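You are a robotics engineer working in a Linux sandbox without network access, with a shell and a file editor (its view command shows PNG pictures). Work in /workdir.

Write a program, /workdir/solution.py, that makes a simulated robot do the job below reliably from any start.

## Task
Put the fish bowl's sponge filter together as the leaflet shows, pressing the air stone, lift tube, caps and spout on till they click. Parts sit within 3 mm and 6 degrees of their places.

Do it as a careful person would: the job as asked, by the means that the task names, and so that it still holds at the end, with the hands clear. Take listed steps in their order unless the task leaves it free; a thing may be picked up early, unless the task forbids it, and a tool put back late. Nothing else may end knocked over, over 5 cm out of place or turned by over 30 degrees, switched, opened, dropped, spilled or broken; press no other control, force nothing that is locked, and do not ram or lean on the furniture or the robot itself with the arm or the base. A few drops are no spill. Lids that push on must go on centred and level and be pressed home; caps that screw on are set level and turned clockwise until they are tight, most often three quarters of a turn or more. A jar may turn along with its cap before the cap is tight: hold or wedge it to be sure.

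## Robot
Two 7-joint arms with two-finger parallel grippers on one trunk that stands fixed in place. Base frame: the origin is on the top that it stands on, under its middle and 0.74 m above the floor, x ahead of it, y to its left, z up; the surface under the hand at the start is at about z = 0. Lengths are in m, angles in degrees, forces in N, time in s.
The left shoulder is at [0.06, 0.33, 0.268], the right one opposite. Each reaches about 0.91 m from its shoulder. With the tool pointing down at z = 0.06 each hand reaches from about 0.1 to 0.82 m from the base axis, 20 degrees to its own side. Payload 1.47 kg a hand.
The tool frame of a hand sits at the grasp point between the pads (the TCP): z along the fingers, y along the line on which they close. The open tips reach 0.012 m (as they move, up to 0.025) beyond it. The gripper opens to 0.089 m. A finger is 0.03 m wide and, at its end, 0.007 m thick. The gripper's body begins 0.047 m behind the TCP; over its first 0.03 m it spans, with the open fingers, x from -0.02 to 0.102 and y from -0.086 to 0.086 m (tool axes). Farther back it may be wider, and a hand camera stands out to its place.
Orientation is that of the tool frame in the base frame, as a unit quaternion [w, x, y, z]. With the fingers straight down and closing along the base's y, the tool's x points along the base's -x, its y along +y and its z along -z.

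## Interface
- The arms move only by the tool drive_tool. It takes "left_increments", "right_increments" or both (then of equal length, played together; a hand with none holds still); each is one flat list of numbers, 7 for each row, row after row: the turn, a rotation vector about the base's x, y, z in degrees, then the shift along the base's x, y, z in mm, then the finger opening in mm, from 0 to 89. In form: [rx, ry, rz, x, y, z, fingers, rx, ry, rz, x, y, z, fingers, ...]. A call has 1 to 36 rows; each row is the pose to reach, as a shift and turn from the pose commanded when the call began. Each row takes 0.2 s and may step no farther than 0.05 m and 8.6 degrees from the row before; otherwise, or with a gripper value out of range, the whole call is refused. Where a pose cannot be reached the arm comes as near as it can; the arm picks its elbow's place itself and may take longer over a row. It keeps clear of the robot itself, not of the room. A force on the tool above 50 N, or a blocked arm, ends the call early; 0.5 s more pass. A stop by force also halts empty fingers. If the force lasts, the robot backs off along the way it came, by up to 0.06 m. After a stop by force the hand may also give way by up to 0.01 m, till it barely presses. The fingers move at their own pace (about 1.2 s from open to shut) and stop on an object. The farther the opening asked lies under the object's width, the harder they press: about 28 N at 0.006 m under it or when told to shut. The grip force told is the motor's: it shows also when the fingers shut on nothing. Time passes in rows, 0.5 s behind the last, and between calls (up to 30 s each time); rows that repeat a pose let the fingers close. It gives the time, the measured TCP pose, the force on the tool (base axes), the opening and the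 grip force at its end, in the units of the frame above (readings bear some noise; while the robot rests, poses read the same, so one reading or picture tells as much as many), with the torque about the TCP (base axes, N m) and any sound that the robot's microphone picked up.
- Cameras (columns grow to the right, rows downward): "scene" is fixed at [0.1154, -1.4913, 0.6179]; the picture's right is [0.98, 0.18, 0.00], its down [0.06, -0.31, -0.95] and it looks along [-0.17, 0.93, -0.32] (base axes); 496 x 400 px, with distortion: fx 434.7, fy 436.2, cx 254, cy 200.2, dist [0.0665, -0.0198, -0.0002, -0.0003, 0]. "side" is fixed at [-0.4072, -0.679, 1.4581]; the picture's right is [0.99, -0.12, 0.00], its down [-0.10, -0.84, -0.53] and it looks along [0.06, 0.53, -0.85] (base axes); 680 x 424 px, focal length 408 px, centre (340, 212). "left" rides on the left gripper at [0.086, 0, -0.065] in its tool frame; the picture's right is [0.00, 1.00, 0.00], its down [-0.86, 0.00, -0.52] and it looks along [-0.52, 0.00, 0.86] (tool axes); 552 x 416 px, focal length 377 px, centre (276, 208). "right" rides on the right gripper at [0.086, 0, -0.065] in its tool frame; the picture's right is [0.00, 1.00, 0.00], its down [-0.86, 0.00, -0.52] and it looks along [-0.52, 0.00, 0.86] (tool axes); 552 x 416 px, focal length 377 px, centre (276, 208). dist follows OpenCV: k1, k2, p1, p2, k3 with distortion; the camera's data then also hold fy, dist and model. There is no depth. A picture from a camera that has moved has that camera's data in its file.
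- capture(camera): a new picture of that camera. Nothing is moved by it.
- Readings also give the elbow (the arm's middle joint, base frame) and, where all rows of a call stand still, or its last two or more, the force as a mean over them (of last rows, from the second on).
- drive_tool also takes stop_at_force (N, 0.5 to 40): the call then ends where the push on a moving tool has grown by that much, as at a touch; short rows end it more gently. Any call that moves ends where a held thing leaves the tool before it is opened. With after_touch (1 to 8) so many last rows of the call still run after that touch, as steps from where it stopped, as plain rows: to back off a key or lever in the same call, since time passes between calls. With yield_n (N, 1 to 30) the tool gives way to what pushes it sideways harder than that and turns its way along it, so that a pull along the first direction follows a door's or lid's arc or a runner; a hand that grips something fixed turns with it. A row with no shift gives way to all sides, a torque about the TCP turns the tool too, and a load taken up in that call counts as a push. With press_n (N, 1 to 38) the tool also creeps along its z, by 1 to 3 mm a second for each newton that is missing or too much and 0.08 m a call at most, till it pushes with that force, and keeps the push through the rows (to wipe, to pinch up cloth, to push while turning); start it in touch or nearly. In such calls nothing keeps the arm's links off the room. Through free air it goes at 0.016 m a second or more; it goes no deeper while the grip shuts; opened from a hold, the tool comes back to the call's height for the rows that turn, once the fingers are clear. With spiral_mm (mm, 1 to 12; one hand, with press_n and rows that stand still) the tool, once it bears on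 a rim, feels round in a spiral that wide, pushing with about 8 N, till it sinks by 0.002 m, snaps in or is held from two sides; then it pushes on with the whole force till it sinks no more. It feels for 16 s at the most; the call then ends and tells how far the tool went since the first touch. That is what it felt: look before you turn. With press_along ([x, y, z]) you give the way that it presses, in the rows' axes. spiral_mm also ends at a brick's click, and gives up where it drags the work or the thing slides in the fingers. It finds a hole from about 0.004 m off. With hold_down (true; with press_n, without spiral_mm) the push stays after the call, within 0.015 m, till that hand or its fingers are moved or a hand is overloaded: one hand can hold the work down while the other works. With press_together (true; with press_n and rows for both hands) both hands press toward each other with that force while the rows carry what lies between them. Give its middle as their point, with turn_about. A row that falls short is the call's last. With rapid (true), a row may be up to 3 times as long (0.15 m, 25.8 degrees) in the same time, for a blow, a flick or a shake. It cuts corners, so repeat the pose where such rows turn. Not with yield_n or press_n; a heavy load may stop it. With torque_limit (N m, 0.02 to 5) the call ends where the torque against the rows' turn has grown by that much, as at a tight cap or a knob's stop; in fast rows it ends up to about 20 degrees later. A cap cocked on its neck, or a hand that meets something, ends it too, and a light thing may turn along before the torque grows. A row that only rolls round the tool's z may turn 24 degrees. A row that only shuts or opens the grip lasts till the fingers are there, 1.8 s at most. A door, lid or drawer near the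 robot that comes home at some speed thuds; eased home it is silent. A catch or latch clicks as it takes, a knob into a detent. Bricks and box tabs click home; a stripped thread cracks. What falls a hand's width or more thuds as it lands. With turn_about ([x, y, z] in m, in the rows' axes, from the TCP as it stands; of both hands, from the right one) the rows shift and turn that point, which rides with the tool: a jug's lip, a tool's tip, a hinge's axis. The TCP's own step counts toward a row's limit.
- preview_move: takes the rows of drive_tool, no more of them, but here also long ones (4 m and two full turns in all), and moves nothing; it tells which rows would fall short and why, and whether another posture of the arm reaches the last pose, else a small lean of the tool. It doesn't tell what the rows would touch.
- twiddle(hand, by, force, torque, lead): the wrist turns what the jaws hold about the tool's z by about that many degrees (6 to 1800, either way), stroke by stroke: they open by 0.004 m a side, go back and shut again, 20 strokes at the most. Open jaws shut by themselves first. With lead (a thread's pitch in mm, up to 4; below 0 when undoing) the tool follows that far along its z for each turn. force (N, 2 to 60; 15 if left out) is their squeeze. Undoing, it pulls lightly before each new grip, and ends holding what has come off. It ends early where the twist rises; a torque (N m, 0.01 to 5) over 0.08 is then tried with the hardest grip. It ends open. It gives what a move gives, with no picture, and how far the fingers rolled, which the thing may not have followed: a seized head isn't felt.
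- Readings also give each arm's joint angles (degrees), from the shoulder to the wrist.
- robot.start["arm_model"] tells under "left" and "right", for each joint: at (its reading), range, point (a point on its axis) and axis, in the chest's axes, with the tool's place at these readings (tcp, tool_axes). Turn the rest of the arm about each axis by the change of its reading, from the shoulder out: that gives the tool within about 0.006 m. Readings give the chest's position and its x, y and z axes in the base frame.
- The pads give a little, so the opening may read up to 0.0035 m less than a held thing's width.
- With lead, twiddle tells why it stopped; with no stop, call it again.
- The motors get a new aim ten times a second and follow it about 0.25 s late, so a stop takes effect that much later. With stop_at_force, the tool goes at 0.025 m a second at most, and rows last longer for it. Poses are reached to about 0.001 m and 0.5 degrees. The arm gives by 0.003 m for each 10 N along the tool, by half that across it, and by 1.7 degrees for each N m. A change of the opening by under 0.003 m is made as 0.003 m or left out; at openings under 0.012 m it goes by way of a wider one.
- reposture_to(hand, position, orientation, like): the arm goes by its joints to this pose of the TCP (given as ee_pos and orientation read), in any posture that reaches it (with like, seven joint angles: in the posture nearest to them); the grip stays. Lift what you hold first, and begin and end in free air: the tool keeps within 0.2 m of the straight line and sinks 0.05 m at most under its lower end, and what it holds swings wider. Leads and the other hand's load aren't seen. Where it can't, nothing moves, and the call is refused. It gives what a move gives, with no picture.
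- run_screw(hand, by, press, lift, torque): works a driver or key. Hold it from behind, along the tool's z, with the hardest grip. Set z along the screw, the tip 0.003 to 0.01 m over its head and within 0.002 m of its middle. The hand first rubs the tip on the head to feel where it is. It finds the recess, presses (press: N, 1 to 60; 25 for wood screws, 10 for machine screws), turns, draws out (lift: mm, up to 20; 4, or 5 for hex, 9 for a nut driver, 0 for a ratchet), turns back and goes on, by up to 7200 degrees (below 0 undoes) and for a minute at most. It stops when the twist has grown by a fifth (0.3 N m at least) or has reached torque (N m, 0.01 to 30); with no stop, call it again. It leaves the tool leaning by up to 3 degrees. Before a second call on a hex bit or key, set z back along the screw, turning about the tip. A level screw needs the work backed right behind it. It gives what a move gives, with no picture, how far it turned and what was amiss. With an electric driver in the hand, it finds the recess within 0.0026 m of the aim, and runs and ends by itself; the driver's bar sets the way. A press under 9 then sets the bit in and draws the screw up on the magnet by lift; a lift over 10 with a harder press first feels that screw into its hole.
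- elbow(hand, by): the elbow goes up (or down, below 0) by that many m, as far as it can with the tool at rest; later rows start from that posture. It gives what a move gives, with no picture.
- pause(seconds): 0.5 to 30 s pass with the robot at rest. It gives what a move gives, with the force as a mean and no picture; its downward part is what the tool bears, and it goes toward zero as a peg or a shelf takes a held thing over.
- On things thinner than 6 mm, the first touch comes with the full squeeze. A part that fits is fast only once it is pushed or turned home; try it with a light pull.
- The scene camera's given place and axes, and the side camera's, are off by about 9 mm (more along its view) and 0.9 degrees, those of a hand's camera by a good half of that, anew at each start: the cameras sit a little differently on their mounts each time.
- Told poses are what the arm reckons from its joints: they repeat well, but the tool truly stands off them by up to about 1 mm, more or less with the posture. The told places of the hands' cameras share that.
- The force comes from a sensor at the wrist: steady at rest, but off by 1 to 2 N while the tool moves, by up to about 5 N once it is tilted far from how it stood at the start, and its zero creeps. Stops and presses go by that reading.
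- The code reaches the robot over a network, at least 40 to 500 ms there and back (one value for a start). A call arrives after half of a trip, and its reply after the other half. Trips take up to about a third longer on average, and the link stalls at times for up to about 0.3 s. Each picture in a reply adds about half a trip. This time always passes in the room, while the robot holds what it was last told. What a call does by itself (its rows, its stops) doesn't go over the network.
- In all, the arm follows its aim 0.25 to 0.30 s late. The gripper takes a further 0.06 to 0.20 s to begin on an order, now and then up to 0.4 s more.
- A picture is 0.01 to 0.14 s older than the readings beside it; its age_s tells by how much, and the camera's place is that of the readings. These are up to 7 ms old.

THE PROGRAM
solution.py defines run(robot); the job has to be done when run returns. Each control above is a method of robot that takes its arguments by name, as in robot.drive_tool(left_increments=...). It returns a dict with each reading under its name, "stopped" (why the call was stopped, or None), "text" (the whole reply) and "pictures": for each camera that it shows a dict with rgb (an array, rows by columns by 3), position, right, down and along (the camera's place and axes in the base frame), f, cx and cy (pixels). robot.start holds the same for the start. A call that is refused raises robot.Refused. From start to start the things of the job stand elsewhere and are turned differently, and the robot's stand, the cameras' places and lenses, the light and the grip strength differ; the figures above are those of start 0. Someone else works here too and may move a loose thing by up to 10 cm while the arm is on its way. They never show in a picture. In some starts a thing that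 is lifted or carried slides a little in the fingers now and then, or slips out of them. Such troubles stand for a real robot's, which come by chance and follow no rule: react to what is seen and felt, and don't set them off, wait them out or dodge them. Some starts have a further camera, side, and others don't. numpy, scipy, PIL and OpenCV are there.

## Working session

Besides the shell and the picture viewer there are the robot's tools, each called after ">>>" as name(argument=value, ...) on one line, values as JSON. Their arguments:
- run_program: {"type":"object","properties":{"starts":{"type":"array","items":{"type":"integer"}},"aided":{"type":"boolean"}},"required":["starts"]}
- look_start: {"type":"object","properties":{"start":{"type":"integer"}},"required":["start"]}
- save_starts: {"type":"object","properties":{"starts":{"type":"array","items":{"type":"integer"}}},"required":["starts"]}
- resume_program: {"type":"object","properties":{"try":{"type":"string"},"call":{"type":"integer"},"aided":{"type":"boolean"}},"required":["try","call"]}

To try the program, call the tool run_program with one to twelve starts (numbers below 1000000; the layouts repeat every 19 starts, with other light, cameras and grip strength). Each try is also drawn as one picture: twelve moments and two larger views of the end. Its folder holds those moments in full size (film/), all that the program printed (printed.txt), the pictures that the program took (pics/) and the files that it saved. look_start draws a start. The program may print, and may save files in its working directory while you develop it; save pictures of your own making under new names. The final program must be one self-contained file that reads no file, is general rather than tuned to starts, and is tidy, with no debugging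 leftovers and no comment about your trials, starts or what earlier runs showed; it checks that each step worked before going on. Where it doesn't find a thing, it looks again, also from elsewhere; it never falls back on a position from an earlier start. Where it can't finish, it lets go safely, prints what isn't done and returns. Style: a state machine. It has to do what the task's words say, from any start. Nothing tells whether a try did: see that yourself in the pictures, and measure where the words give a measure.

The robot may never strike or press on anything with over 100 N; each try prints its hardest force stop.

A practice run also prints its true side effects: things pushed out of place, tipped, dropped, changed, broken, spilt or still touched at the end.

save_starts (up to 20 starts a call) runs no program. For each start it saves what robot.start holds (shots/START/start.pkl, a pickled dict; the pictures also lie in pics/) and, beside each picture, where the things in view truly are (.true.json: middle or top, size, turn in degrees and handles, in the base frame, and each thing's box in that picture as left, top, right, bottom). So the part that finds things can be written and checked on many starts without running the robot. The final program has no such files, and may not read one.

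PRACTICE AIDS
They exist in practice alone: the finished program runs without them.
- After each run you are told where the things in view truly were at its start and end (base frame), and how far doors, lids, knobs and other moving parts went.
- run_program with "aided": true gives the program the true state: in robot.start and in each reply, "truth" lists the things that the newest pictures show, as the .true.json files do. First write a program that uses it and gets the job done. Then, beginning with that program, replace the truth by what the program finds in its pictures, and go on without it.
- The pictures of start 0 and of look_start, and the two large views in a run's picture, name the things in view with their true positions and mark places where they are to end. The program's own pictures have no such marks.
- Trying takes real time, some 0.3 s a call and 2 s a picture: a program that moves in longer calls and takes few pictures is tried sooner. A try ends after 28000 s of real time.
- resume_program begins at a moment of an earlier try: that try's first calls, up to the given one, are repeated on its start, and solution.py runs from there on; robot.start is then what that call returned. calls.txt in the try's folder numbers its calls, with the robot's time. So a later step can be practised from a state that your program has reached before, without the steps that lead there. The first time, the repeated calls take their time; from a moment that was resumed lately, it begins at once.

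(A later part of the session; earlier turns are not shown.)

```bash
cd /workdir && cat dev/mock.py
```

```text
# crude kinematic stand-in, only to smoke-test the program's logic:  mock.py start [drop:kind] [move:kind] [foot]
import sys,os,pickle,glob,types
exec(open('/workdir/solution.py').read())
S=int(sys.argv[1]); EV=sys.argv[2:]; rng=np.random.default_rng(S)
KINDS={k.name:k for k in list(globals().values()) if isinstance(k,Kind)}
c=pickle.load(open('/workdir/data/benches.pk','rb'))[S]; up=lambda ts:[Thing(KINDS[n],Pose(p,R)) for n,p,R in ts]
floor,leaf,hold,loose,foot=up(c['floor']),up(c['leaflets']),up(c['holders']),up(c['loose']),up(c['foot'])[0]
ground=Relief(floor); stub=types.SimpleNamespace(ground=ground)
for t in loose:
    if t.kind in SPONGES+(CAP,) and t.tilt>120: t.pose=t.flipped().pose
    Bench.settle(stub,t)
COL={}
for n,r,b,g in SHADES: COL.setdefault(n,np.exp(BOARD_SHADE[2]+g+np.array([BOARD_SHADE[0]+r,0,BOARD_SHADE[1]+b]))-4)
st=pickle.load(open(sorted(glob.glob('/workdir/shots/*/start.pkl'))[0],'rb'))
class Mock:
    class Refused(Exception): pass
    def __init__(s):
        s.start=st; rig=Rig(s); s.h={n:Hand(rig,n) for n in('left','right')}; s.t=0; s.seats=leaflet_steps(); s.on=[]
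        for h in s.h.values(): h.cmd=h.at=h.pose; h.w=.088; h.held=None; h.F=np.zeros(3); h.q=h.joints; h.true=h.told_mount@Pose(rng.normal(0,.003,3),turn(rng.normal(0,.3,3))); h.inn=None; h.ask=.088
    def reply(s,stopped=None,heard=None):
        o=dict(time=s.t,stopped=stopped,heard=heard,text=stopped or '',pictures={})
        for n,h in s.h.items():
            q=h.chain.solve(h.at); h.q=h.q if q is None else q; x,y,z,w=Rotation.from_matrix(h.at.R).as_quat()
            o.update({n+'_ee_pos':h.at.p,n+'_orientation':[w,x,y,z],n+'_force':h.F,n+'_gripper_width':h.w,n+'_grasp_force':20.*(h.held is not None),n+'_joint angles':h.q})
        return o
    def preview_move(s,**a): return dict(text='fine')
    def reposture_to(s,hand,position,orientation,like):
        w,x,y,z=orientation; h=s.h[hand]; h.cmd=h.at=Pose(position,Rotation.from_quat([x,y,z,w]).as_matrix()); s.carry(h); return s.reply()
    def carry(s,h):
        if h.held: h.held.pose=h.at@h.rel
    def seat_of(s,t,r=.012):
        for k in s.seats:
            if k.kind is t.kind and k.part in(None,t) and norm(level(k.pose(foot).p-t.pose.p))<r and t.tilt<10: return k
    def block(s,h,pose,spiral):
        pen=-ground.gap(pose@tip_skin(round(h.w/MM))); t=h.held
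        if t:
            if t.kind in SPONGES and Thing(t.kind,pose@h.rel).tilt>150: h.rel=Thing(t.kind,h.rel).flipped().pose
            n=Thing(t.kind,pose@h.rel); k=s.seat_of(n) or (h.inn if h.inn else None)
            if k:
                home=k.pose(foot).p; off=norm(level(n.pose.p-home)); high=n.pose.p[2]-home[2]
                if high>k.depth: h.inn=None
                elif off<(.004 if spiral else .0008): h.inn=k
                return max(pen,(k.depth if not h.inn else .0015*(t.kind.clicks and t not in s.on))-high)
            if not any(norm(level(n.pose.p-x.pose.p))<.06 for x in hold): pen=max(pen,-ground.gap(n.corners))
        else:
            for k in s.seats:
                if k.part and norm(level(k.part.pose.p-pose.p))<.006 and h.w<.025: pen=max(pen,k.part.corners[:,2].max()-(pose.p[2]-tip_reach(h.w)))
        return pen
    def release(s,h):
        t=h.held; h.held=None; k=h.inn; h.inn=None
        if k: k.part=t; t.pose=Pose(k.pose(foot).p,turn(heading(t.pose.R[:,0])*Z))
        else:
            if ground.gap(t.corners)>.02 or (t.tilt<45 and not t.kind.stands): t.pose=resting(t.kind,turn(rng.uniform(0,360)*Z)@turn(90*Y)@turn(77.5*Z),t.middle,ground).pose
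            Bench.settle(stub,t)
    def drive_tool(s,stop_at_force=None,press_n=None,spiral_mm=None,press_along=None,**a):
        (key,rows),=a.items(); h=s.h[key.split('_')[0]]; rows=np.reshape(rows,(-1,7)); assert 1<=len(rows)<=36
        last=np.zeros(7); o=h.cmd; heard=stopped=None; f0=h.F[2]
        for r in rows:
            if norm(r[3:6]-last[3:6])>50 or norm(turn_vector(turn(r[:3])@turn(last[:3]).T))>8.6 or not 0<=r[6]<=89: raise s.Refused('row')
            last=r
        path=[Pose(o.p+r[3:6]*MM,turn(r[:3])@o.R) for r in rows]
        if spiral_mm: path=[o.shifted(-k*MM*Z) for k in range(80)]; stop_at_force=press_n
        noise=rng.normal(0,.0002,3)
        for p in path:
            s.t+=.2; pen=max(0,s.block(h,p.shifted(noise),spiral_mm)); h.cmd=p; h.at=p.shifted(noise+pen*Z); h.F=pen/.0005*Z; s.carry(h)
            if h.held and h.inn and h.held.kind.clicks and h.F[2]>15 and h.held not in s.on and h.held.pose.p[2]-h.inn.pose(foot).p[2]<.003: s.on.append(h.held); heard='snap'
            if stop_at_force and h.F[2]-f0>stop_at_force: stopped='force'; h.cmd=h.at.shifted(-.0004*Z); h.F=.8*Z; break
            if h.held and h.at.p[2]>.13 and len(rows)>8 and not stop_at_force and 'drop:'+h.held.kind.name.split()[0] in EV and ground.gap(h.held.corners)>.03 and norm(level(h.at.p-foot.pose.p))<.3:
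                EV.remove('drop:'+h.held.kind.name.split()[0]); h.held.pose=h.held.pose.shifted(level(floor[0].pose@[-.06,-.1,0]-h.held.middle)); s.release(h); h.w=h.ask; return s.reply('left the tool','thud')
        w=h.ask=rows[-1,6]*MM
        if h.held and w>max(h.w,.044*(h.held.kind in SPONGES and bool(h.inn)))+.002: s.release(h)
        if not h.held:
            for t in loose:
                pts=h.at.inverse()@t.pose@kind_skin(t.kind); pts=pts[(abs(pts[:,0])<.015)&(pts[:,2]<tip_reach(w))&(pts[:,2]>-.02)&(abs(pts[:,1])<h.w/2)]
                if len(pts) and np.ptp(pts[:,1])>w+.002 and w<h.w:
                    t.pose=t.pose.shifted(-h.at.R[:,1]*(pts[:,1].max()+pts[:,1].min())/2); h.held=t; h.rel=h.at.inverse()@t.pose; h.w=w+.002 if t.kind in SPONGES else np.ptp(pts[:,1]); break
            else: h.w=w
        if h.held and h.held.kind in SPONGES: h.w=.044 if h.inn else w+.002
        if h.held and 'foot' in EV and h.held.kind is COARSE:
            EV.remove('foot'); m=Pose([-.05,.04,0]).turned(15*Z,foot.pose.p)
            for t in [foot]+[k.part for k in s.seats if k.part]: t.pose=m@t.pose
        return s.reply(stopped,heard)
    def capture(s,camera):
        h=s.h[camera]; cam=h.at@h.true; W,Hh,f=552,416,377.; u,v=np.meshgrid(np.arange(W),np.arange(Hh)); rays=np.dstack([(u-275.5)/f,(v-207.5)/f,np.ones((Hh,W))])@cam.R.T
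        depth=np.where(rays[...,2]<0,-cam.p[2]/np.minimum(rays[...,2],-1e-6),9); im=np.tile(COL['table'],(Hh,W,1)); wm=round(h.w/MM,1)
        things=floor+leaf[:1]+hold+[foot]+[t if t is not h.held or t.kind not in SPONGES else Thing(t.kind.pinched(h.w,Y),Pose(t.pose.p,np.c_[np.cross(h.at.R[:,1],t.pose.axis),h.at.R[:,1],t.pose.axis])) for t in loose]+[Thing(Kind('f','dark',finger_solids(wm)+link_solids(round(wm))),h.at)]
        for t in things:
            back=t.pose.inverse(); o=back@cam.p
            for so in t.kind.solids:
                P=cut_off(cam.inverse()@t.pose@so.corners,.02)
                if not len(P): continue
                px=P[:,:2]/P[:,2:]*f+[275.5,207.5]; m=np.zeros((Hh,W),np.uint8); cv2.fillConvexPoly(m,cv2.convexHull(px.astype(np.int32)),1); m=cv2.dilate(m,np.ones((3,3)))>0
                d=rays[m]@back.R.T; e,l=so.crossing(o,d); ok=(e<l)&(e>0)&(e<depth[m]); p=o+d*np.where(ok,e,0)[:,None]
                n=so.planes[(p@so.planes[:,:3].T+so.planes[:,3]).argmax(1),:3]; sh=(.72+.28*(n@t.pose.R[2]))*(.3 if t.kind.name=='f' else 1); r=np.hypot(p[:,0],p[:,1])
                if t.kind.socket: sh=np.where((n[:,2]<-.9)&(r<t.kind.socket),.3*sh,sh)
                if t.kind.name.endswith('sponge'): sh=np.where((abs(n[:,2])>.9)&(r<.0073),.3*sh,sh)
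                if t.kind is FOOT: sh=np.where((n[:,2]>.9)&(np.hypot(p[:,0],abs(p[:,1])-HOLE_Y)<.0071),.1,sh)
                if t.kind is LIFT: sh=np.where(p[:,2]<.008,.75*sh,sh)
                idx=tuple(k[ok] for k in np.nonzero(m)); depth[idx]=e[ok]; im[idx]=COL[t.kind.colour]*sh[ok,None]
        told=h.at@h.told_mount; im=cv2.GaussianBlur(im,(0,0),.6)+rng.normal(0,1,im.shape)
        tr=[dict(name=t.kind.name,centre=t.middle.round(3).tolist(),tilt=round(t.tilt),yaw=0) for t in loose]
        return dict(s.reply(),truth=tr,pictures={camera:dict(rgb=im.clip(0,255).astype(np.uint8),position=told.p,right=told.R[:,0],down=told.R[:,1],along=told.R[:,2],f=f,cx=276,cy=208)})
d=f'/tmp/mock{S}'; os.system(f'rm -rf {d}; mkdir {d}'); os.chdir(d); m=Mock(); run(m); print('seated',sum(k.part is not None for k in m.seats),'snapped',len(m.on))
```

```bash
cd /workdir && sed -i "s/    def preview_move(s,\*\*a): return dict(text='fine')/&\n    def pause(s,seconds): s.t+=seconds; return s.reply()/" dev/mock.py && (OMP_NUM_THREADS=1 timeout 560 python3 dev/mock.py 0 2>&1 | tail -15 | cut -c1-200) & (cd /workdir; sleep 1; OMP_NUM_THREADS=1 timeout 560 python3 dev/mock.py 15 drop:lift foot 2>&1 | tail -15 | cut -c1-200); wait
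```

```text
air stone fitted
lift tube fitted
strainer tube fitted
strainer tube fitted
coarse sponge fitted
coarse sponge fitted
fine sponge fitted
fine sponge fitted
cap fitted
cap fitted
spout fitted
the filter is put together
seated 11 snapped 5
nudge: the fingers can't get at the spout
nudge: the fingers can't get at the spout
nudge: the fingers can't get at the spout
nudge: the fingers can't get at the spout
nudge: the fingers can't get at the spout
nudge: the fingers can't get at the spout
nudge: the fingers can't get at the spout
nudge: the fingers can't get at the spout
nudge: the fingers can't get at the spout
nudge: the fingers can't get at the spout
nudge: the fingers can't get at the spout
nudge: the fingers can't get at the spout
nudge: the fingers can't get at the spout
not done: spout
seated 9 snapped 3
```

```bash
cd /workdir && grep -v '      #\|    fit\|overlap' /tmp/mock15/log.txt | grep -n -m12 -A4 "INSPECT.*spout" | head -24 | cut -c1-160; grep "target" /tmp/mock15/log.txt | tail -1; ls /tmp/mock15/ov | tail -1
```

```text
209:INSPECT  [t 613 call 490 pic 99 right] spout
210-    locate spout [135.8, -31.8, 14.2] tilt 25 worth 0.81
211-    hollow None
212-    hollow -0.02
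213-    truth [([136.0, -32.0, 14.0], 24, 0)]
--
222:INSPECT  [t 642 call 510 pic 104 right] spout
223-    locate spout [135.9, -31.8, 14.3] tilt 25 worth 0.82
224-    hollow None
225-    hollow -0.02
226-    truth [([136.0, -32.0, 14.0], 24, 0)]
--
235:INSPECT  [t 674 call 529 pic 109 right] spout
236-    locate spout [136.0, -31.7, 14.2] tilt 24 worth 0.89
237-    hollow None
238-    hollow -0.01
239-    truth [([136.0, -32.0, 14.0], 24, 0)]
--
248:INSPECT  [t 707 call 550 pic 114 right] spout
249-    locate spout [135.9, -31.8, 14.3] tilt 25 worth 0.82
250-    hollow None
251-    hollow -0.02
252-    truth [([136.0, -32.0, 14.0], 24, 0)]
--
    target [228.6, -84.1, 98.0] held mid [228.9, -84.4, 145.4]
165.jpg
```

>>> run_program(starts=[6,7,15,0,4,12,13,1,3,5,9,10], aided=true)

```text
start 6: the program ran to its end; ended at 1256 s after 654 calls; force stops 0; side effects: none; picture: runs/026_start6/film.png
truly, at the start (base frame, m): strainer tube middle [0.415, 0.13, 0.055], turned -90.0 degrees; coarse filter sponge middle [0.382, 0.283, 0.025], turned 142.0 degrees; fine filter sponge middle [0.484, -0.245, 0.02], turned -44.0 degrees; strainer tube middle [0.355, 0.13, 0.055], turned -90.0 degrees; coarse filter sponge middle [0.272, 0.223, 0.025], turned 162.0 degrees; fine filter sponge middle [0.23, 0.121, 0.02], turned -151.0 degrees; air stone middle [0.257, -0.252, 0.005], turned 91.0 degrees; lift tube middle [0.415, -0.08, 0.058], turned -90.0 degrees; filter spout middle [0.302, 0.001, 0.023], turned -165.0 degrees; strainer cap middle [0.267, 0.29, 0.013], turned 169.0 degrees; strainer cap middle [0.462, 0.163, 0.016], turned 40.0 degrees; filter foot middle [0.386, 0.025, 0.028], turned -90.0 degrees; filter leaflet middle [0.604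, 0.048, 0.133], turned -87.0 degrees; beige work board middle [0.36, 0.025, 0.014], turned -90.0 degrees; candle cup middle [0.36, 0.345, 0.026], turned -90.0 degrees; candle cup middle [0.28, 0.345, 0.026], turned -90.0 degrees
truly, at the end (base frame, m): strainer tube middle [0.378, -0.007, 0.061], turned 7.0 degrees; coarse filter sponge middle [0.378, -0.007, 0.051], turned 111.0 degrees; fine filter sponge middle [0.379, -0.007, 0.082], turned 72.0 degrees; strainer tube middle [0.381, 0.06, 0.061], turned 169.0 degrees; coarse filter sponge middle [0.381, 0.06, 0.051], turned 97.0 degrees; fine filter sponge middle [0.381, 0.06, 0.082], turned -62.0 degrees; air stone middle [0.379, 0.026, 0.052], turned -90.0 degrees; lift tube middle [0.379, 0.026, 0.082], turned -1.0 degrees; filter spout middle [0.371, 0.027, 0.137], turned -91.0 degrees; strainer cap middle [0.378, -0.007, 0.105], turned -169.0 degrees; crystal ball middle [0.28, 0.83, 0.028], turned -90.0 degrees; pink candle middle [0.27, 0.588, 0.059], turned -90.0 degrees; crystal ball middle [0.36, 0.83, 0.028], turned -90.0 degrees; green candle middle [0.27, 0.543, 0.059], turned -90.0 degrees; candle block middle [0.27, 0.543, 0.022], turned -90.0 degrees; cream candle middle [0.27, 0.498, 0.059], turned -90.0 degrees
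pick: the air stone is no longer under the hand
air stone fitted
lift tube fitted
thread: the strainer tube does not go on
strainer tube fitted
strainer tube fitted
coarse sponge fitted
coarse sponge fitted
fine sponge fitted
fine sponge fitted
cap fitted
cap fitted
spout fitted
the filter is put together

start 7: the program ran to its end; ended at 1254 s after 534 calls; force stops 0; side effects: none; picture: runs/026_start7/film.png
truly, at the start (base frame, m): strainer tube middle [0.415, 0.23, 0.055], turned -90.0 degrees; coarse filter sponge middle [0.227, 0.361, 0.02], turned 95.0 degrees; fine filter sponge middle [0.369, -0.131, 0.025], turned -118.0 degrees; strainer tube middle [0.355, 0.23, 0.055], turned -90.0 degrees; coarse filter sponge middle [0.369, 0.35, 0.025], turned 95.0 degrees; fine filter sponge middle [0.231, 0.191, 0.02], turned 26.0 degrees; air stone middle [0.485, 0.283, 0.005], turned -65.0 degrees; lift tube middle [0.415, 0.02, 0.058], turned -90.0 degrees; filter spout middle [0.219, -0.093, 0.011], turned -92.0 degrees; strainer cap middle [0.3, 0.107, 0.016], turned 86.0 degrees; strainer cap middle [0.468, 0.35, 0.016], turned -158.0 degrees; candle cup middle [0.44, 0.445, 0.026], turned -90.0 degrees; candle cup middle [0.36, 0.445, 0.026], turned -90.0 degrees; filter foot middle [0.386, 0.125, 0.028], turned -90.0 degrees; drip dish middle [0.45, 0.52, 0.016], turned -90.0 degrees; drip dish middle [0.365, 0.52, 0.016], turned -90.0 degrees
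truly, at the end (base frame, m): strainer tube middle [0.415, 0.23, 0.055], turned -90.0 degrees; coarse filter sponge middle [0.227, 0.361, 0.02], turned 95.0 degrees; fine filter sponge middle [0.369, -0.131, 0.025], turned -118.0 degrees; strainer tube middle [0.355, 0.23, 0.055], turned -90.0 degrees; coarse filter sponge middle [0.369, 0.35, 0.025], turned 95.0 degrees; fine filter sponge middle [0.231, 0.191, 0.02], turned 26.0 degrees; air stone middle [0.497, 0.253, 0.005], turned 169.0 degrees; lift tube middle [0.415, 0.02, 0.058], turned -90.0 degrees; filter spout middle [0.219, -0.093, 0.011], turned -92.0 degrees; strainer cap middle [0.3, 0.107, 0.016], turned 86.0 degrees; strainer cap middle [0.468, 0.35, 0.016], turned -158.0 degrees; pink candle middle [0.27, 0.688, 0.059], turned -90.0 degrees; green candle middle [0.27, 0.643, 0.059], turned -90.0 degrees; cream candle middle [0.27, 0.598, 0.059], turned -90.0 degrees; crystal ball middle [0.28, 0.93, 0.028], turned -90.0 degrees; candle block middle [0.27, 0.643, 0.022], turned -90.0 degrees
inspect: the air stone is not where it was seen
nudge: the fingers can't get at the air stone
nudge: the fingers can't get at the air stone
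nudge: the fingers can't get at the air stone
not done: air stone, lift tube, strainer tube, strainer tube, coarse sponge, coarse sponge, fine sponge, fine sponge, cap, cap, spout

start 15: the program ran to its end; ended at 1179 s after 709 calls; force stops 0; side effects: none; picture: runs/026_start15/film.png
truly, at the start (base frame, m): strainer tube middle [0.315, 0.03, 0.055], turned -90.0 degrees; coarse filter sponge middle [0.162, 0.152, 0.025], turned 173.0 degrees; fine filter sponge middle [0.354, -0.311, 0.025], turned 148.0 degrees; strainer tube middle [0.255, 0.03, 0.055], turned -90.0 degrees; coarse filter sponge middle [0.142, -0.159, 0.022], turned 2.0 degrees; fine filter sponge middle [0.222, -0.184, 0.025], turned 41.0 degrees; air stone middle [0.348, 0.141, 0.014], turned -9.0 degrees; lift tube middle [0.315, -0.18, 0.058], turned -90.0 degrees; filter spout middle [0.127, -0.033, 0.015], turned -86.0 degrees; strainer cap middle [0.2, 0.072, 0.016], turned 82.0 degrees; strainer cap middle [0.175, 0.013, 0.016], turned -25.0 degrees; filter leaflet middle [0.495, -0.075, 0.133], turned -90.0 degrees; candle cup middle [0.34, 0.245, 0.026], turned -90.0 degrees; filter foot middle [0.286, -0.075, 0.028], turned -90.0 degrees; candle cup middle [0.26, 0.245, 0.026], turned -90.0 degrees; beige work board middle [0.26, -0.075, 0.014], turned -90.0 degrees
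truly, at the end (base frame, m): strainer tube middle [0.278, -0.109, 0.061], turned 1.0 degrees; coarse filter sponge middle [0.278, -0.109, 0.051], turned 96.0 degrees; fine filter sponge middle [0.278, -0.109, 0.082], turned -15.0 degrees; strainer tube middle [0.278, -0.041, 0.061], turned 172.0 degrees; coarse filter sponge middle [0.278, -0.041, 0.051], turned 46.0 degrees; fine filter sponge middle [0.278, -0.041, 0.082], turned -61.0 degrees; lift tube middle [0.279, -0.075, 0.082], turned 90.0 degrees; filter spout middle [0.27, -0.075, 0.137], turned -93.0 degrees; strainer cap middle [0.278, -0.109, 0.105], turned 162.0 degrees; strainer cap middle [0.278, -0.041, 0.105], turned 32.0 degrees; crystal ball middle [0.18, 0.73, 0.028], turned -90.0 degrees; crystal ball middle [0.26, 0.73, 0.028], turned -90.0 degrees; crystal ball middle [0.34, 0.73, 0.028], turned -90.0 degrees; pink candle middle [0.17, 0.488, 0.059], turned -90.0 degrees; candle holder base middle [0.3, 0.525, 0.105], turned -90.0 degrees; dark green work board middle [0.26, 0.525, 0.005], turned -90.0 degrees
air stone fitted
lift tube fitted
strainer tube fitted
thread: the strainer tube does not go on
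strainer tube fitted
coarse sponge fitted
coarse sponge fitted
fine sponge fitted
fine sponge fitted
cap fitted
cap fitted
spout fitted
the filter is put together

start 0: the program ran to its end; ended at 1368 s after 666 calls; force stops 0; side effects: none; picture: runs/026_start0/film.png
truly, at the start (base frame, m): strainer tube middle [0.365, 0.13, 0.055], turned -90.0 degrees; coarse filter sponge middle [0.265, 0.26, 0.025], turned -8.0 degrees; fine filter sponge middle [0.435, -0.252, 0.016], turned -29.0 degrees; strainer tube middle [0.305, 0.13, 0.055], turned -90.0 degrees; coarse filter sponge middle [0.19, 0.21, 0.022], turned -113.0 degrees; fine filter sponge middle [0.182, 0.002, 0.02], turned 103.0 degrees; lift tube middle [0.365, -0.08, 0.058], turned -90.0 degrees; filter spout middle [0.169, -0.091, 0.011], turned -115.0 degrees; strainer cap middle [0.328, 0.297, 0.016], turned 123.0 degrees; strainer cap middle [0.248, -0.149, 0.016], turned -167.0 degrees; filter leaflet middle [0.549, 0.078, 0.133], turned -88.0 degrees; filter foot middle [0.336, 0.025, 0.028], turned -90.0 degrees; candle cup middle [0.39, 0.345, 0.026], turned -90.0 degrees; beige work board middle [0.31, 0.025, 0.014], turned -90.0 degrees; candle cup middle [0.31, 0.345, 0.026], turned -90.0 degrees; drip dish middle [0.4, 0.42, 0.016], turned -90.0 degrees
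truly, at the end (base frame, m): strainer tube middle [0.331, -0.01, 0.061], turned -10.0 degrees; coarse filter sponge middle [0.331, -0.011, 0.051], turned 73.0 degrees; fine filter sponge middle [0.33, -0.01, 0.082], turned -47.0 degrees; strainer tube middle [0.333, 0.058, 0.061], turned -8.0 degrees; coarse filter sponge middle [0.333, 0.058, 0.051], turned -30.0 degrees; fine filter sponge middle [0.333, 0.058, 0.082], turned 162.0 degrees; lift tube middle [0.332, 0.024, 0.082], turned 89.0 degrees; filter spout middle [0.324, 0.024, 0.137], turned -91.0 degrees; strainer cap middle [0.331, -0.01, 0.105], turned 121.0 degrees; strainer cap middle [0.333, 0.058, 0.105], turned 44.0 degrees; crystal ball middle [0.31, 0.83, 0.028], turned -90.0 degrees; pink candle middle [0.22, 0.588, 0.059], turned -90.0 degrees; green candle middle [0.22, 0.543, 0.059], turned -90.0 degrees; crystal ball middle [0.39, 0.83, 0.028], turned -90.0 degrees; dark green work board middle [0.31, 0.625, 0.005], turned -90.0 degrees; candle block middle [0.22, 0.543, 0.022], turned -90.0 degrees
air stone fitted
lift tube fitted
strainer tube fitted
strainer tube fitted
coarse sponge fitted
thread: the coarse sponge does not go on
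coarse sponge fitted
fine sponge fitted
fine sponge fitted
cap fitted
cap fitted
spout fitted
the filter is put together

start 4: the program ran to its end; ended at 1247 s after 657 calls; force stops 0; side effects: none; picture: runs/026_start4/film.png
truly, at the start (base frame, m): strainer tube middle [0.315, 0.18, 0.055], turned -90.0 degrees; coarse filter sponge middle [0.333, 0.301, 0.025], turned -151.0 degrees; fine filter sponge middle [0.326, -0.104, 0.025], turned -109.0 degrees; strainer tube middle [0.255, 0.18, 0.055], turned -90.0 degrees; coarse filter sponge middle [0.218, 0.282, 0.025], turned 111.0 degrees; fine filter sponge middle [0.22, -0.152, 0.025], turned -38.0 degrees; air stone middle [0.162, -0.072, 0.014], turned -11.0 degrees; lift tube middle [0.315, -0.03, 0.058], turned -90.0 degrees; filter spout middle [0.128, -0.045, 0.011], turned -79.0 degrees; strainer cap middle [0.171, 0.166, 0.016], turned -112.0 degrees; strainer cap middle [0.145, 0.113, 0.013], turned -171.0 degrees; candle cup middle [0.34, 0.395, 0.026], turned -90.0 degrees; drip dish middle [0.35, 0.47, 0.016], turned -90.0 degrees; candle cup middle [0.26, 0.395, 0.026], turned -90.0 degrees; drip dish middle [0.265, 0.47, 0.016], turned -90.0 degrees; filter leaflet middle [0.5, 0.131, 0.133], turned -88.0 degrees
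truly, at the end (base frame, m): strainer tube middle [0.282, 0.042, 0.061], turned -171.0 degrees; coarse filter sponge middle [0.282, 0.041, 0.051], turned -29.0 degrees; fine filter sponge middle [0.282, 0.11, 0.082], turned -8.0 degrees; strainer tube middle [0.282, 0.109, 0.061], turned 170.0 degrees; coarse filter sponge middle [0.282, 0.109, 0.051], turned -89.0 degrees; fine filter sponge middle [0.282, 0.041, 0.082], turned -149.0 degrees; lift tube middle [0.281, 0.075, 0.082], turned 167.0 degrees; filter spout middle [0.273, 0.075, 0.137], turned -88.0 degrees; strainer cap middle [0.282, 0.109, 0.105], turned 148.0 degrees; strainer cap middle [0.282, 0.042, 0.105], turned 60.0 degrees; pink candle middle [0.17, 0.638, 0.059], turned -90.0 degrees; crystal ball middle [0.18, 0.88, 0.028], turned -90.0 degrees; crystal ball middle [0.26, 0.88, 0.028], turned -90.0 degrees; green candle middle [0.17, 0.593, 0.059], turned -90.0 degrees; candle holder base middle [0.3, 0.675, 0.105], turned -90.0 degrees; dark green work board middle [0.26, 0.675, 0.005], turned -90.0 degrees
air stone fitted
lift tube fitted
strainer tube fitted
strainer tube fitted
coarse sponge fitted
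coarse sponge fitted
fine sponge fitted
fine sponge fitted
cap fitted
cap fitted
spout fitted
the filter is put together

start 12: the program ran to its end; ended at 1181 s after 630 calls; force stops 0; side effects: none; picture: runs/026_start12/film.png
truly, at the start (base frame, m): strainer tube middle [0.415, 0.08, 0.055], turned -90.0 degrees; coarse filter sponge middle [0.278, 0.129, 0.025], turned -93.0 degrees; fine filter sponge middle [0.511, -0.288, 0.016], turned 47.0 degrees; strainer tube middle [0.355, 0.08, 0.055], turned -90.0 degrees; coarse filter sponge middle [0.308, 0.197, 0.025], turned -109.0 degrees; fine filter sponge middle [0.293, -0.217, 0.025], turned -151.0 degrees; air stone middle [0.256, -0.002, 0.014], turned 21.0 degrees; lift tube middle [0.415, -0.13, 0.058], turned -90.0 degrees; filter spout middle [0.229, -0.106, 0.014], turned -40.0 degrees; strainer cap middle [0.423, 0.241, 0.013], turned 104.0 degrees; strainer cap middle [0.243, 0.2, 0.012], turned -120.0 degrees; filter leaflet middle [0.59, -0.011, 0.133], turned -88.0 degrees; filter foot middle [0.386, -0.025, 0.028], turned -90.0 degrees; beige work board middle [0.36, -0.025, 0.014], turned -90.0 degrees; candle cup middle [0.36, 0.295, 0.026], turned -90.0 degrees; candle cup middle [0.44, 0.295, 0.026], turned -90.0 degrees
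truly, at the end (base frame, m): strainer tube middle [0.381, -0.057, 0.061], turned 9.0 degrees; coarse filter sponge middle [0.381, 0.011, 0.051], turned -63.0 degrees; fine filter sponge middle [0.381, -0.057, 0.082], turned -121.0 degrees; strainer tube middle [0.381, 0.01, 0.061], turned 174.0 degrees; coarse filter sponge middle [0.381, -0.057, 0.051], turned 45.0 degrees; fine filter sponge middle [0.381, 0.011, 0.082], turned 106.0 degrees; lift tube middle [0.381, -0.024, 0.082], turned 15.0 degrees; filter spout middle [0.372, -0.023, 0.137], turned -90.0 degrees; strainer cap middle [0.381, -0.057, 0.105], turned 45.0 degrees; strainer cap middle [0.381, 0.01, 0.105], turned -45.0 degrees; crystal ball middle [0.28, 0.78, 0.028], turned -90.0 degrees; crystal ball middle [0.36, 0.78, 0.028], turned -90.0 degrees; pink candle middle [0.27, 0.538, 0.059], turned -90.0 degrees; green candle middle [0.27, 0.493, 0.059], turned -90.0 degrees; crystal ball middle [0.44, 0.78, 0.028], turned -90.0 degrees
air stone fitted
lift tube fitted
strainer tube fitted
thread: the strainer tube does not go on
strainer tube fitted
coarse sponge fitted
pick: the coarse sponge is no longer under the hand
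coarse sponge fitted
fine sponge fitted
fine sponge fitted
cap fitted
cap fitted
spout fitted
the filter is put together

start 13: the program ran to its end; ended at 1611 s after 862 calls; force stops 0; side effects: none; picture: runs/026_start13/film.png
truly, at the start (base frame, m): strainer tube middle [0.365, 0.23, 0.055], turned -90.0 degrees; coarse filter sponge middle [0.343, 0.366, 0.025], turned 167.0 degrees; fine filter sponge middle [0.372, -0.191, 0.016], turned 17.0 degrees; strainer tube middle [0.305, 0.23, 0.055], turned -90.0 degrees; coarse filter sponge middle [0.27, 0.304, 0.025], turned -22.0 degrees; fine filter sponge middle [0.279, -0.143, 0.022], turned 105.0 degrees; air stone middle [0.187, -0.12, 0.005], turned 178.0 degrees; lift tube middle [0.365, 0.02, 0.058], turned -90.0 degrees; filter spout middle [0.226, 0.04, 0.023], turned 10.0 degrees; strainer cap middle [0.243, 0.11, 0.016], turned 163.0 degrees; strainer cap middle [0.215, 0.212, 0.016], turned -46.0 degrees; filter leaflet middle [0.536, 0.106, 0.133], turned -89.0 degrees; candle cup middle [0.31, 0.445, 0.026], turned -90.0 degrees; candle cup middle [0.39, 0.445, 0.026], turned -90.0 degrees; candle cup middle [0.23, 0.445, 0.026], turned -90.0 degrees; filter foot middle [0.336, 0.125, 0.028], turned -90.0 degrees
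truly, at the end (base frame, m): strainer tube middle [0.331, 0.094, 0.061], turned -171.0 degrees; coarse filter sponge middle [0.331, 0.094, 0.051], turned -176.0 degrees; fine filter sponge middle [0.331, 0.094, 0.082], turned -90.0 degrees; strainer tube middle [0.332, 0.162, 0.061], turned 174.0 degrees; coarse filter sponge middle [0.332, 0.162, 0.051], turned -148.0 degrees; fine filter sponge middle [0.332, 0.162, 0.082], turned -105.0 degrees; lift tube middle [0.331, 0.128, 0.082], turned 76.0 degrees; filter spout middle [0.323, 0.128, 0.137], turned -90.0 degrees; strainer cap middle [0.332, 0.162, 0.105], turned -60.0 degrees; strainer cap middle [0.331, 0.094, 0.105], turned -121.0 degrees; pink candle middle [0.22, 0.688, 0.059], turned -90.0 degrees; green candle middle [0.22, 0.643, 0.059], turned -90.0 degrees; cream candle middle [0.22, 0.598, 0.059], turned -90.0 degrees; crystal ball middle [0.23, 0.93, 0.028], turned -90.0 degrees; candle block middle [0.22, 0.643, 0.022], turned -90.0 degrees; dark green work board middle [0.31, 0.725, 0.005], turned -90.0 degrees
thread: the air stone does not go on
air stone fitted
lift tube fitted
thread: the strainer tube does not go on
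strainer tube fitted
strainer tube fitted
coarse sponge fitted
coarse sponge fitted
fine sponge fitted
thread: the fine sponge does not go on
thread: the fine sponge does not go on
fine sponge fitted
cap fitted
thread: the cap does not go on
cap fitted
spout fitted
the filter is put together

start 1: the program ran to its end; ended at 1211 s after 647 calls; force stops 0; side effects: none; picture: runs/026_start1/film.png
truly, at the start (base frame, m): strainer tube middle [0.415, 0.08, 0.055], turned -90.0 degrees; coarse filter sponge middle [0.342, 0.195, 0.025], turned 54.0 degrees; fine filter sponge middle [0.447, -0.189, 0.025], turned -9.0 degrees; strainer tube middle [0.355, 0.08, 0.055], turned -90.0 degrees; coarse filter sponge middle [0.264, 0.207, 0.025], turned -128.0 degrees; fine filter sponge middle [0.239, -0.265, 0.021], turned 76.0 degrees; lift tube middle [0.415, -0.13, 0.058], turned -90.0 degrees; filter spout middle [0.278, 0.1, 0.023], turned 58.0 degrees; strainer cap middle [0.267, -0.049, 0.016], turned -71.0 degrees; strainer cap middle [0.311, 0.047, 0.016], turned 78.0 degrees; candle cup middle [0.44, 0.295, 0.026], turned -90.0 degrees; candle cup middle [0.36, 0.295, 0.026], turned -90.0 degrees; candle cup middle [0.28, 0.295, 0.026], turned -90.0 degrees; filter foot middle [0.386, -0.025, 0.028], turned -90.0 degrees; drip dish middle [0.45, 0.37, 0.016], turned -90.0 degrees; drip dish middle [0.365, 0.37, 0.016], turned -90.0 degrees
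truly, at the end (base frame, m): strainer tube middle [0.379, -0.059, 0.061], turned -15.0 degrees; coarse filter sponge middle [0.378, 0.009, 0.051], turned -127.0 degrees; fine filter sponge middle [0.378, 0.009, 0.082], turned -166.0 degrees; strainer tube middle [0.378, 0.009, 0.061], turned 170.0 degrees; coarse filter sponge middle [0.378, -0.059, 0.051], turned -29.0 degrees; fine filter sponge middle [0.378, -0.059, 0.082], turned -32.0 degrees; lift tube middle [0.379, -0.025, 0.082], turned 90.0 degrees; filter spout middle [0.37, -0.025, 0.137], turned -90.0 degrees; strainer cap middle [0.379, -0.059, 0.105], turned -57.0 degrees; strainer cap middle [0.378, 0.009, 0.105], turned -28.0 degrees; crystal ball middle [0.28, 0.78, 0.028], turned -90.0 degrees; crystal ball middle [0.36, 0.78, 0.028], turned -90.0 degrees; pink candle middle [0.27, 0.538, 0.059], turned -90.0 degrees; green candle middle [0.27, 0.493, 0.059], turned -90.0 degrees; crystal ball middle [0.44, 0.78, 0.028], turned -90.0 degrees
air stone fitted
lift tube fitted
strainer tube fitted
strainer tube fitted
thread: the coarse sponge does not go on
coarse sponge fitted
coarse sponge fitted
thread: the fine sponge does not go on
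fine sponge fitted
fine sponge fitted
cap fitted
cap fitted
spout fitted
the filter is put together

start 3: the program ran to its end; ended at 1098 s after 650 calls; force stops 0; side effects: none; picture: runs/026_start3/film.png
truly, at the start (base frame, m): strainer tube middle [0.315, 0.08, 0.055], turned -90.0 degrees; coarse filter sponge middle [0.356, 0.241, 0.025], turned -101.0 degrees; fine filter sponge middle [0.309, -0.307, 0.02], turned 136.0 degrees; strainer tube middle [0.255, 0.08, 0.055], turned -90.0 degrees; coarse filter sponge middle [0.197, 0.184, 0.025], turned -101.0 degrees; fine filter sponge middle [0.13, -0.056, 0.02], turned -142.0 degrees; air stone middle [0.264, -0.234, 0.014], turned 9.0 degrees; lift tube middle [0.315, -0.13, 0.058], turned -90.0 degrees; filter spout middle [0.24, -0.131, 0.023], turned -111.0 degrees; strainer cap middle [0.13, 0.018, 0.007], turned -55.0 degrees; strainer cap middle [0.18, -0.163, 0.016], turned -167.0 degrees; filter leaflet middle [0.5, -0.072, 0.133], turned -88.0 degrees; filter foot middle [0.286, -0.025, 0.028], turned -90.0 degrees; beige work board middle [0.26, -0.025, 0.014], turned -90.0 degrees; second window handle middle [0.679, 0.257, 0.537], turned to 0.0 degrees (shut 0.0, open 90.0); candle cup middle [0.34, 0.295, 0.026], turned -90.0 degrees
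truly, at the end (base frame, m): strainer tube middle [0.281, -0.056, 0.061], turned -10.0 degrees; coarse filter sponge middle [0.282, -0.056, 0.051], turned -148.0 degrees; fine filter sponge middle [0.281, -0.057, 0.082], turned -31.0 degrees; strainer tube middle [0.282, 0.011, 0.061], turned -8.0 degrees; coarse filter sponge middle [0.282, 0.011, 0.051], turned 58.0 degrees; fine filter sponge middle [0.282, 0.011, 0.082], turned 156.0 degrees; lift tube middle [0.281, -0.023, 0.082], turned 91.0 degrees; filter spout middle [0.273, -0.023, 0.137], turned -87.0 degrees; strainer cap middle [0.282, 0.011, 0.105], turned 31.0 degrees; strainer cap middle [0.281, -0.056, 0.105], turned -91.0 degrees; green candle middle [0.17, 0.493, 0.059], turned -90.0 degrees; candle holder base middle [0.3, 0.575, 0.105], turned -90.0 degrees; dark green work board middle [0.26, 0.575, 0.005], turned -90.0 degrees; candle block middle [0.17, 0.493, 0.022], turned -90.0 degrees; cream candle middle [0.17, 0.448, 0.059], turned -90.0 degrees
truly, parts that move: second window handle turns from 0 (shut) to 90 (open) degrees: 0 at the start, 0 to 0 on the way, 0 at the end
air stone fitted
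lift tube fitted
strainer tube fitted
strainer tube fitted
coarse sponge fitted
coarse sponge fitted
fine sponge fitted
fine sponge fitted
cap fitted
cap fitted
spout fitted
the filter is put together

start 5: the program ran to its end; ended at 900 s after 551 calls; force stops 0; side effects: none; picture: runs/026_start5/film.png
truly, at the start (base frame, m): strainer tube middle [0.365, 0.13, 0.055], turned -90.0 degrees; coarse filter sponge middle [0.369, 0.198, 0.025], turned 91.0 degrees; fine filter sponge middle [0.418, -0.254, 0.02], turned 49.0 degrees; strainer tube middle [0.305, 0.13, 0.055], turned -90.0 degrees; coarse filter sponge middle [0.246, 0.283, 0.025], turned -9.0 degrees; fine filter sponge middle [0.182, -0.092, 0.02], turned -132.0 degrees; air stone middle [0.301, -0.209, 0.014], turned -139.0 degrees; lift tube middle [0.365, -0.08, 0.058], turned -90.0 degrees; filter spout middle [0.242, -0.01, 0.023], turned 127.0 degrees; strainer cap middle [0.218, 0.142, 0.016], turned -179.0 degrees; strainer cap middle [0.4, 0.297, 0.012], turned 63.0 degrees; candle cup middle [0.39, 0.345, 0.026], turned -90.0 degrees; drip dish middle [0.4, 0.42, 0.016], turned -90.0 degrees; candle cup middle [0.31, 0.345, 0.026], turned -90.0 degrees; drip dish middle [0.315, 0.42, 0.016], turned -90.0 degrees; filter leaflet middle [0.552, 0.01, 0.133], turned -91.0 degrees
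truly, at the end (base frame, m): strainer tube middle [0.33, -0.009, 0.061], turned -11.0 degrees; coarse filter sponge middle [0.332, 0.059, 0.051], turned 105.0 degrees; fine filter sponge middle [0.331, -0.009, 0.082], turned -125.0 degrees; strainer tube middle [0.332, 0.058, 0.061], turned 44.0 degrees; coarse filter sponge middle [0.33, -0.009, 0.051], turned 40.0 degrees; fine filter sponge middle [0.332, 0.059, 0.082], turned -47.0 degrees; lift tube middle [0.331, 0.025, 0.082], turned 89.0 degrees; filter spout middle [0.322, 0.025, 0.137], turned -91.0 degrees; strainer cap middle [0.332, 0.058, 0.105], turned 74.0 degrees; strainer cap middle [0.33, -0.009, 0.105], turned 85.0 degrees; crystal ball middle [0.23, 0.83, 0.028], turned -90.0 degrees; crystal ball middle [0.31, 0.83, 0.028], turned -90.0 degrees; pink candle middle [0.22, 0.588, 0.059], turned -90.0 degrees; green candle middle [0.22, 0.543, 0.059], turned -90.0 degrees; crystal ball middle [0.39, 0.83, 0.028], turned -90.0 degrees; dark green work board middle [0.31, 0.625, 0.005], turned -90.0 degrees
air stone fitted
lift tube fitted
strainer tube fitted
strainer tube fitted
coarse sponge fitted
coarse sponge fitted
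fine sponge fitted
fine sponge fitted
cap fitted
cap fitted
spout fitted
the filter is put together

start 9: the program ran to its end; ended at 1223 s after 761 calls; force stops 0; side effects: none; picture: runs/026_start9/film.png
truly, at the start (base frame, m): strainer tube middle [0.365, 0.18, 0.055], turned -90.0 degrees; coarse filter sponge middle [0.257, 0.301, 0.025], turned 149.0 degrees; fine filter sponge middle [0.409, -0.254, 0.016], turned 178.0 degrees; strainer tube middle [0.305, 0.18, 0.055], turned -90.0 degrees; coarse filter sponge middle [0.219, 0.091, 0.025], turned -124.0 degrees; fine filter sponge middle [0.297, -0.201, 0.021], turned 157.0 degrees; air stone middle [0.241, 0.241, 0.014], turned 126.0 degrees; lift tube middle [0.365, -0.03, 0.058], turned -90.0 degrees; filter spout middle [0.18, -0.02, 0.014], turned -17.0 degrees; strainer cap middle [0.246, 0.03, 0.016], turned -7.0 degrees; strainer cap middle [0.182, -0.1, 0.007], turned 18.0 degrees; candle cup middle [0.39, 0.395, 0.026], turned -90.0 degrees; filter leaflet middle [0.544, 0.063, 0.133], turned -93.0 degrees; candle cup middle [0.31, 0.395, 0.026], turned -90.0 degrees; drip dish middle [0.4, 0.47, 0.016], turned -90.0 degrees; candle cup middle [0.23, 0.395, 0.026], turned -90.0 degrees
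truly, at the end (base frame, m): strainer tube middle [0.331, 0.042, 0.061], turned 9.0 degrees; coarse filter sponge middle [0.331, 0.043, 0.051], turned -179.0 degrees; fine filter sponge middle [0.331, 0.043, 0.082], turned 74.0 degrees; strainer tube middle [0.331, 0.11, 0.061], turned 170.0 degrees; coarse filter sponge middle [0.332, 0.11, 0.051], turned 155.0 degrees; fine filter sponge middle [0.332, 0.11, 0.082], turned 14.0 degrees; lift tube middle [0.331, 0.076, 0.082], turned 91.0 degrees; filter spout middle [0.323, 0.076, 0.137], turned -90.0 degrees; strainer cap middle [0.331, 0.11, 0.105], turned 68.0 degrees; strainer cap middle [0.331, 0.042, 0.105], turned -89.0 degrees; pink candle middle [0.22, 0.638, 0.059], turned -90.0 degrees; crystal ball middle [0.23, 0.88, 0.028], turned -90.0 degrees; green candle middle [0.22, 0.593, 0.059], turned -90.0 degrees; crystal ball middle [0.31, 0.88, 0.028], turned -90.0 degrees; cream candle middle [0.22, 0.548, 0.059], turned -90.0 degrees; candle block middle [0.22, 0.593, 0.022], turned -90.0 degrees
air stone fitted
lift tube fitted
thread: the strainer tube does not go on
strainer tube fitted
strainer tube fitted
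coarse sponge fitted
coarse sponge fitted
fine sponge fitted
fine sponge fitted
cap fitted
cap fitted
spout fitted
the filter is put together

start 10: the program ran to its end; ended at 1251 s after 661 calls; force stops 0; side effects: none; picture: runs/026_start10/film.png
truly, at the start (base frame, m): strainer tube middle [0.365, 0.13, 0.055], turned -90.0 degrees; coarse filter sponge middle [0.188, -0.007, 0.021], turned 26.0 degrees; fine filter sponge middle [0.347, -0.249, 0.021], turned -127.0 degrees; strainer tube middle [0.305, 0.13, 0.055], turned -90.0 degrees; coarse filter sponge middle [0.213, 0.225, 0.025], turned -123.0 degrees; fine filter sponge middle [0.189, -0.195, 0.022], turned -45.0 degrees; air stone middle [0.403, 0.245, 0.014], turned 2.0 degrees; lift tube middle [0.365, -0.08, 0.058], turned -90.0 degrees; filter spout middle [0.303, -0.141, 0.023], turned -13.0 degrees; strainer cap middle [0.336, 0.276, 0.016], turned -4.0 degrees; strainer cap middle [0.228, -0.086, 0.016], turned 162.0 degrees; filter leaflet middle [0.547, 0.018, 0.133], turned -87.0 degrees; filter foot middle [0.336, 0.025, 0.028], turned -90.0 degrees; beige work board middle [0.31, 0.025, 0.014], turned -90.0 degrees; candle cup middle [0.39, 0.345, 0.026], turned -90.0 degrees; candle cup middle [0.31, 0.345, 0.026], turned -90.0 degrees
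truly, at the end (base frame, m): strainer tube middle [0.33, -0.009, 0.061], turned -117.0 degrees; coarse filter sponge middle [0.331, 0.059, 0.051], turned -92.0 degrees; fine filter sponge middle [0.33, -0.009, 0.082], turned 75.0 degrees; strainer tube middle [0.33, 0.059, 0.061], turned 171.0 degrees; coarse filter sponge middle [0.33, -0.009, 0.051], turned 179.0 degrees; fine filter sponge middle [0.331, 0.059, 0.082], turned 30.0 degrees; lift tube middle [0.331, 0.025, 0.082], turned 90.0 degrees; filter spout middle [0.322, 0.025, 0.137], turned -90.0 degrees; strainer cap middle [0.33, -0.009, 0.105], turned 0.0 degrees; strainer cap middle [0.33, 0.059, 0.105], turned 42.0 degrees; crystal ball middle [0.23, 0.83, 0.028], turned -90.0 degrees; crystal ball middle [0.31, 0.83, 0.028], turned -90.0 degrees; pink candle middle [0.22, 0.588, 0.059], turned -90.0 degrees; green candle middle [0.22, 0.543, 0.059], turned -90.0 degrees; crystal ball middle [0.39, 0.83, 0.028], turned -90.0 degrees; dark green work board middle [0.31, 0.625, 0.005], turned -90.0 degrees
air stone fitted
lift tube fitted
strainer tube fitted
strainer tube fitted
press: the coarse sponge does not go on
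coarse sponge fitted
pick: the grip on the coarse sponge is 33 mm wide
coarse sponge fitted
fine sponge fitted
fine sponge fitted
cap fitted
cap fitted
spout fitted
the filter is put together
```

```bash
cd /workdir; grep -v '    fit\|overlap\|hollow\|repost\|loose\|CHOOSE\|SORT_OUT\|SURVEY\|RECOVER' runs/026_start7/log.txt | sed -n 1,75p | cut -c1-200
```

```text
CALIBRATE  [t 20 call 15 pic 3 right] 
INSPECT  [t 70 call 43 pic 11 left] air stone
    locate air stone [483.4, 282.8, 5.8] tilt 89 worth 0.85
    truth [([485.0, 283.0, 5.0], 91, -65.0)]
PLAN  [t 99 call 59 pic 15 left] air stone
NUDGE  [t 99 call 59 pic 15 left] air stone
      #63 n15 d[-0.2, 0.4, -40.0] {'stop_at_force': 3.0} p [484.0, 311.3, 31.0] F [-0.3, 0.3, -0.4] w0.0 g22.9   stopped in row 12 (left hand): FORCE tool got
INSPECT  [t 129 call 65 pic 15 left] air stone
    locate air stone [483.2, 282.8, 6.5] tilt 89 worth 0.85
    truth [([485.0, 283.0, 5.0], 91, -65.0)]
PLAN  [t 154 call 80 pic 19 left] air stone
NUDGE  [t 154 call 80 pic 19 left] air stone
      #83 n15 d[-0.2, 0.4, -40.1] {'stop_at_force': 3.0} p [483.5, 310.0, 25.7] F [-0.3, 0.2, -0.4] w0.0 g22.5   stopped in row 15 (left hand): FORCE tool got
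INSPECT  [t 182 call 85 pic 19 left] air stone
    locate air stone [483.2, 282.7, 6.8] tilt 92 worth 0.88
    truth [([485.0, 283.0, 5.0], 91, -65.0)]
PLAN  [t 198 call 98 pic 23 left] air stone
NUDGE  [t 198 call 98 pic 23 left] air stone
      #101 n15 d[0.1, -0.2, -39.7] {'stop_at_force': 3.0} p [480.4, 297.2, 34.6] F [-0.3, 0.0, -0.5] w0.0 g22.9   stopped in row 15 (left hand): FORCE tool got
INSPECT  [t 225 call 103 pic 23 left] air stone
    locate air stone [483.1, 282.9, 6.3] tilt 91 worth 0.89
    truth [([485.0, 283.0, 5.0], 91, -65.0)]
PLAN  [t 249 call 117 pic 27 left] air stone
NUDGE  [t 249 call 117 pic 27 left] air stone
      #123 n15 d[0.4, 0.2, -40.3] {'stop_at_force': 3.0} p [483.6, 310.7, 25.3] F [-0.1, 0.3, -0.6] w0.0 g22.3   
      #124 n21 d[0.1, -80.5, 0.2] {'stop_at_force': 4} p [483.0, 271.5, 25.9] F [-0.1, 0.3, -0.6] w0.0 g21.9   stopped in row 12 (left hand): FORCE tool got
INSPECT  [t 287 call 126 pic 27 left] air stone
    locate air stone [484.7, 244.1, 6.4] tilt 87 worth 0.14
  TROUBLE the air stone is not where it was seen
    truth [([496.0, 256.0, 5.0], 90, 170.0)]
SEARCH  [t 310 call 143 pic 32 right] air stone
INSPECT  [t 328 call 155 pic 36 right] air stone
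    locate air stone [494.5, 256.8, 6.6] tilt 88 worth 0.79
    truth [([496.0, 256.0, 5.0], 90, 170.0)]
PLAN  [t 344 call 165 pic 39 right] air stone
NUDGE  [t 344 call 165 pic 39 right] air stone
      #172 n15 d[-0.1, 0.1, -39.5] {'stop_at_force': 3.0} p [491.8, 273.2, 52.6] F [-0.3, 0.1, -0.1] w0.0 g22.7   stopped in row 8 (left hand): FORCE tool got
INSPECT  [t 383 call 174 pic 39 left] air stone
    locate air stone [494.4, 256.0, 5.9] tilt 90 worth 0.85
    truth [([496.0, 256.0, 5.0], 90, 170.0)]
PLAN  [t 420 call 191 pic 43 left] air stone
NUDGE  [t 420 call 191 pic 43 left] air stone
      #194 n15 d[0.1, -0.2, -39.7] {'stop_at_force': 3.0} p [490.6, 226.8, 50.7] F [0.0, 0.5, -0.4] w0.0 g17.1   stopped in row 8 (left hand): FORCE tool got
INSPECT  [t 444 call 196 pic 43 left] air stone
    locate air stone [494.7, 255.7, 5.8] tilt 91 worth 0.86
    truth [([496.0, 256.0, 5.0], 90, 170.0)]
PLAN  [t 467 call 210 pic 47 left] air stone
NUDGE  [t 467 call 210 pic 47 left] air stone
      #216 n15 d[-0.1, -0.7, -40.2] {'stop_at_force': 3.0} p [491.9, 274.8, 50.2] F [-0.7, 0.5, 0.2] w0.0 g21.8   stopped in row 8 (left hand): FORCE tool got
INSPECT  [t 493 call 218 pic 47 left] air stone
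    locate air stone [494.6, 256.0, 6.0] tilt 89 worth 0.85
    truth [([496.0, 256.0, 5.0], 90, 170.0)]
PLAN  [t 515 call 232 pic 51 left] air stone
NUDGE  [t 515 call 232 pic 51 left] air stone
      #238 n15 d[-0.4, 0.4, -40.5] {'stop_at_force': 3.0} p [491.4, 226.0, 51.1] F [-0.3, 0.6, -0.4] w0.0 g21.9   stopped in row 8 (left hand): FORCE tool got
INSPECT  [t 541 call 240 pic 51 left] air stone
    locate air stone [494.5, 256.1, 6.4] tilt 90 worth 0.87
    truth [([496.0, 256.0, 5.0], 90, 170.0)]
PLAN  [t 578 call 257 pic 55 left] air stone
NUDGE  [t 578 call 257 pic 55 left] air stone
      #264 n15 d[0.6, -0.3, -39.1] {'stop_at_force': 3.0} p [487.9, 280.1, 32.5] F [0.1, 0.7, -0.2] w0.0 g22.2   
      #265 n7 d[-1.0, -25.1, -0.8] {'stop_at_force': 4} p [487.8, 271.1, 32.5] F [0.1, 0.8, 0.1] w0.0 g21.9   stopped in row 5 (left hand): FORCE tool got
INSPECT  [t 614 call 267 pic 55 left] air stone
    locate air stone [495.0, 252.9, 6.2] tilt 92 worth 0.85
    truth [([497.0, 253.0, 5.0], 90, 169.0)]
PLAN  [t 643 call 282 pic 59 left] air stone
NUDGE  [t 643 call 282 pic 59 left] air stone
  TROUBLE the fingers can't get at the air stone
SEARCH  [t 676 call 294 pic 62 right] air stone
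INSPECT  [t 696 call 306 pic 66 right] air stone
    locate air stone [495.2, 253.8, 5.5] tilt 93 worth 0.78
    truth [([497.0, 253.0, 5.0], 90, 169.0)]
PLAN  [t 707 call 315 pic 69 right] air stone
NUDGE  [t 707 call 315 pic 69 right] air stone
      #324 n15 d[-0.4, -0.3, -40.5] {'stop_at_force': 3.0} p [491.5, 270.1, 50.1] F [0.4, 1.0, 0.1] w0.0 g22.5   stopped in row 8 (left hand): FORCE tool got
```

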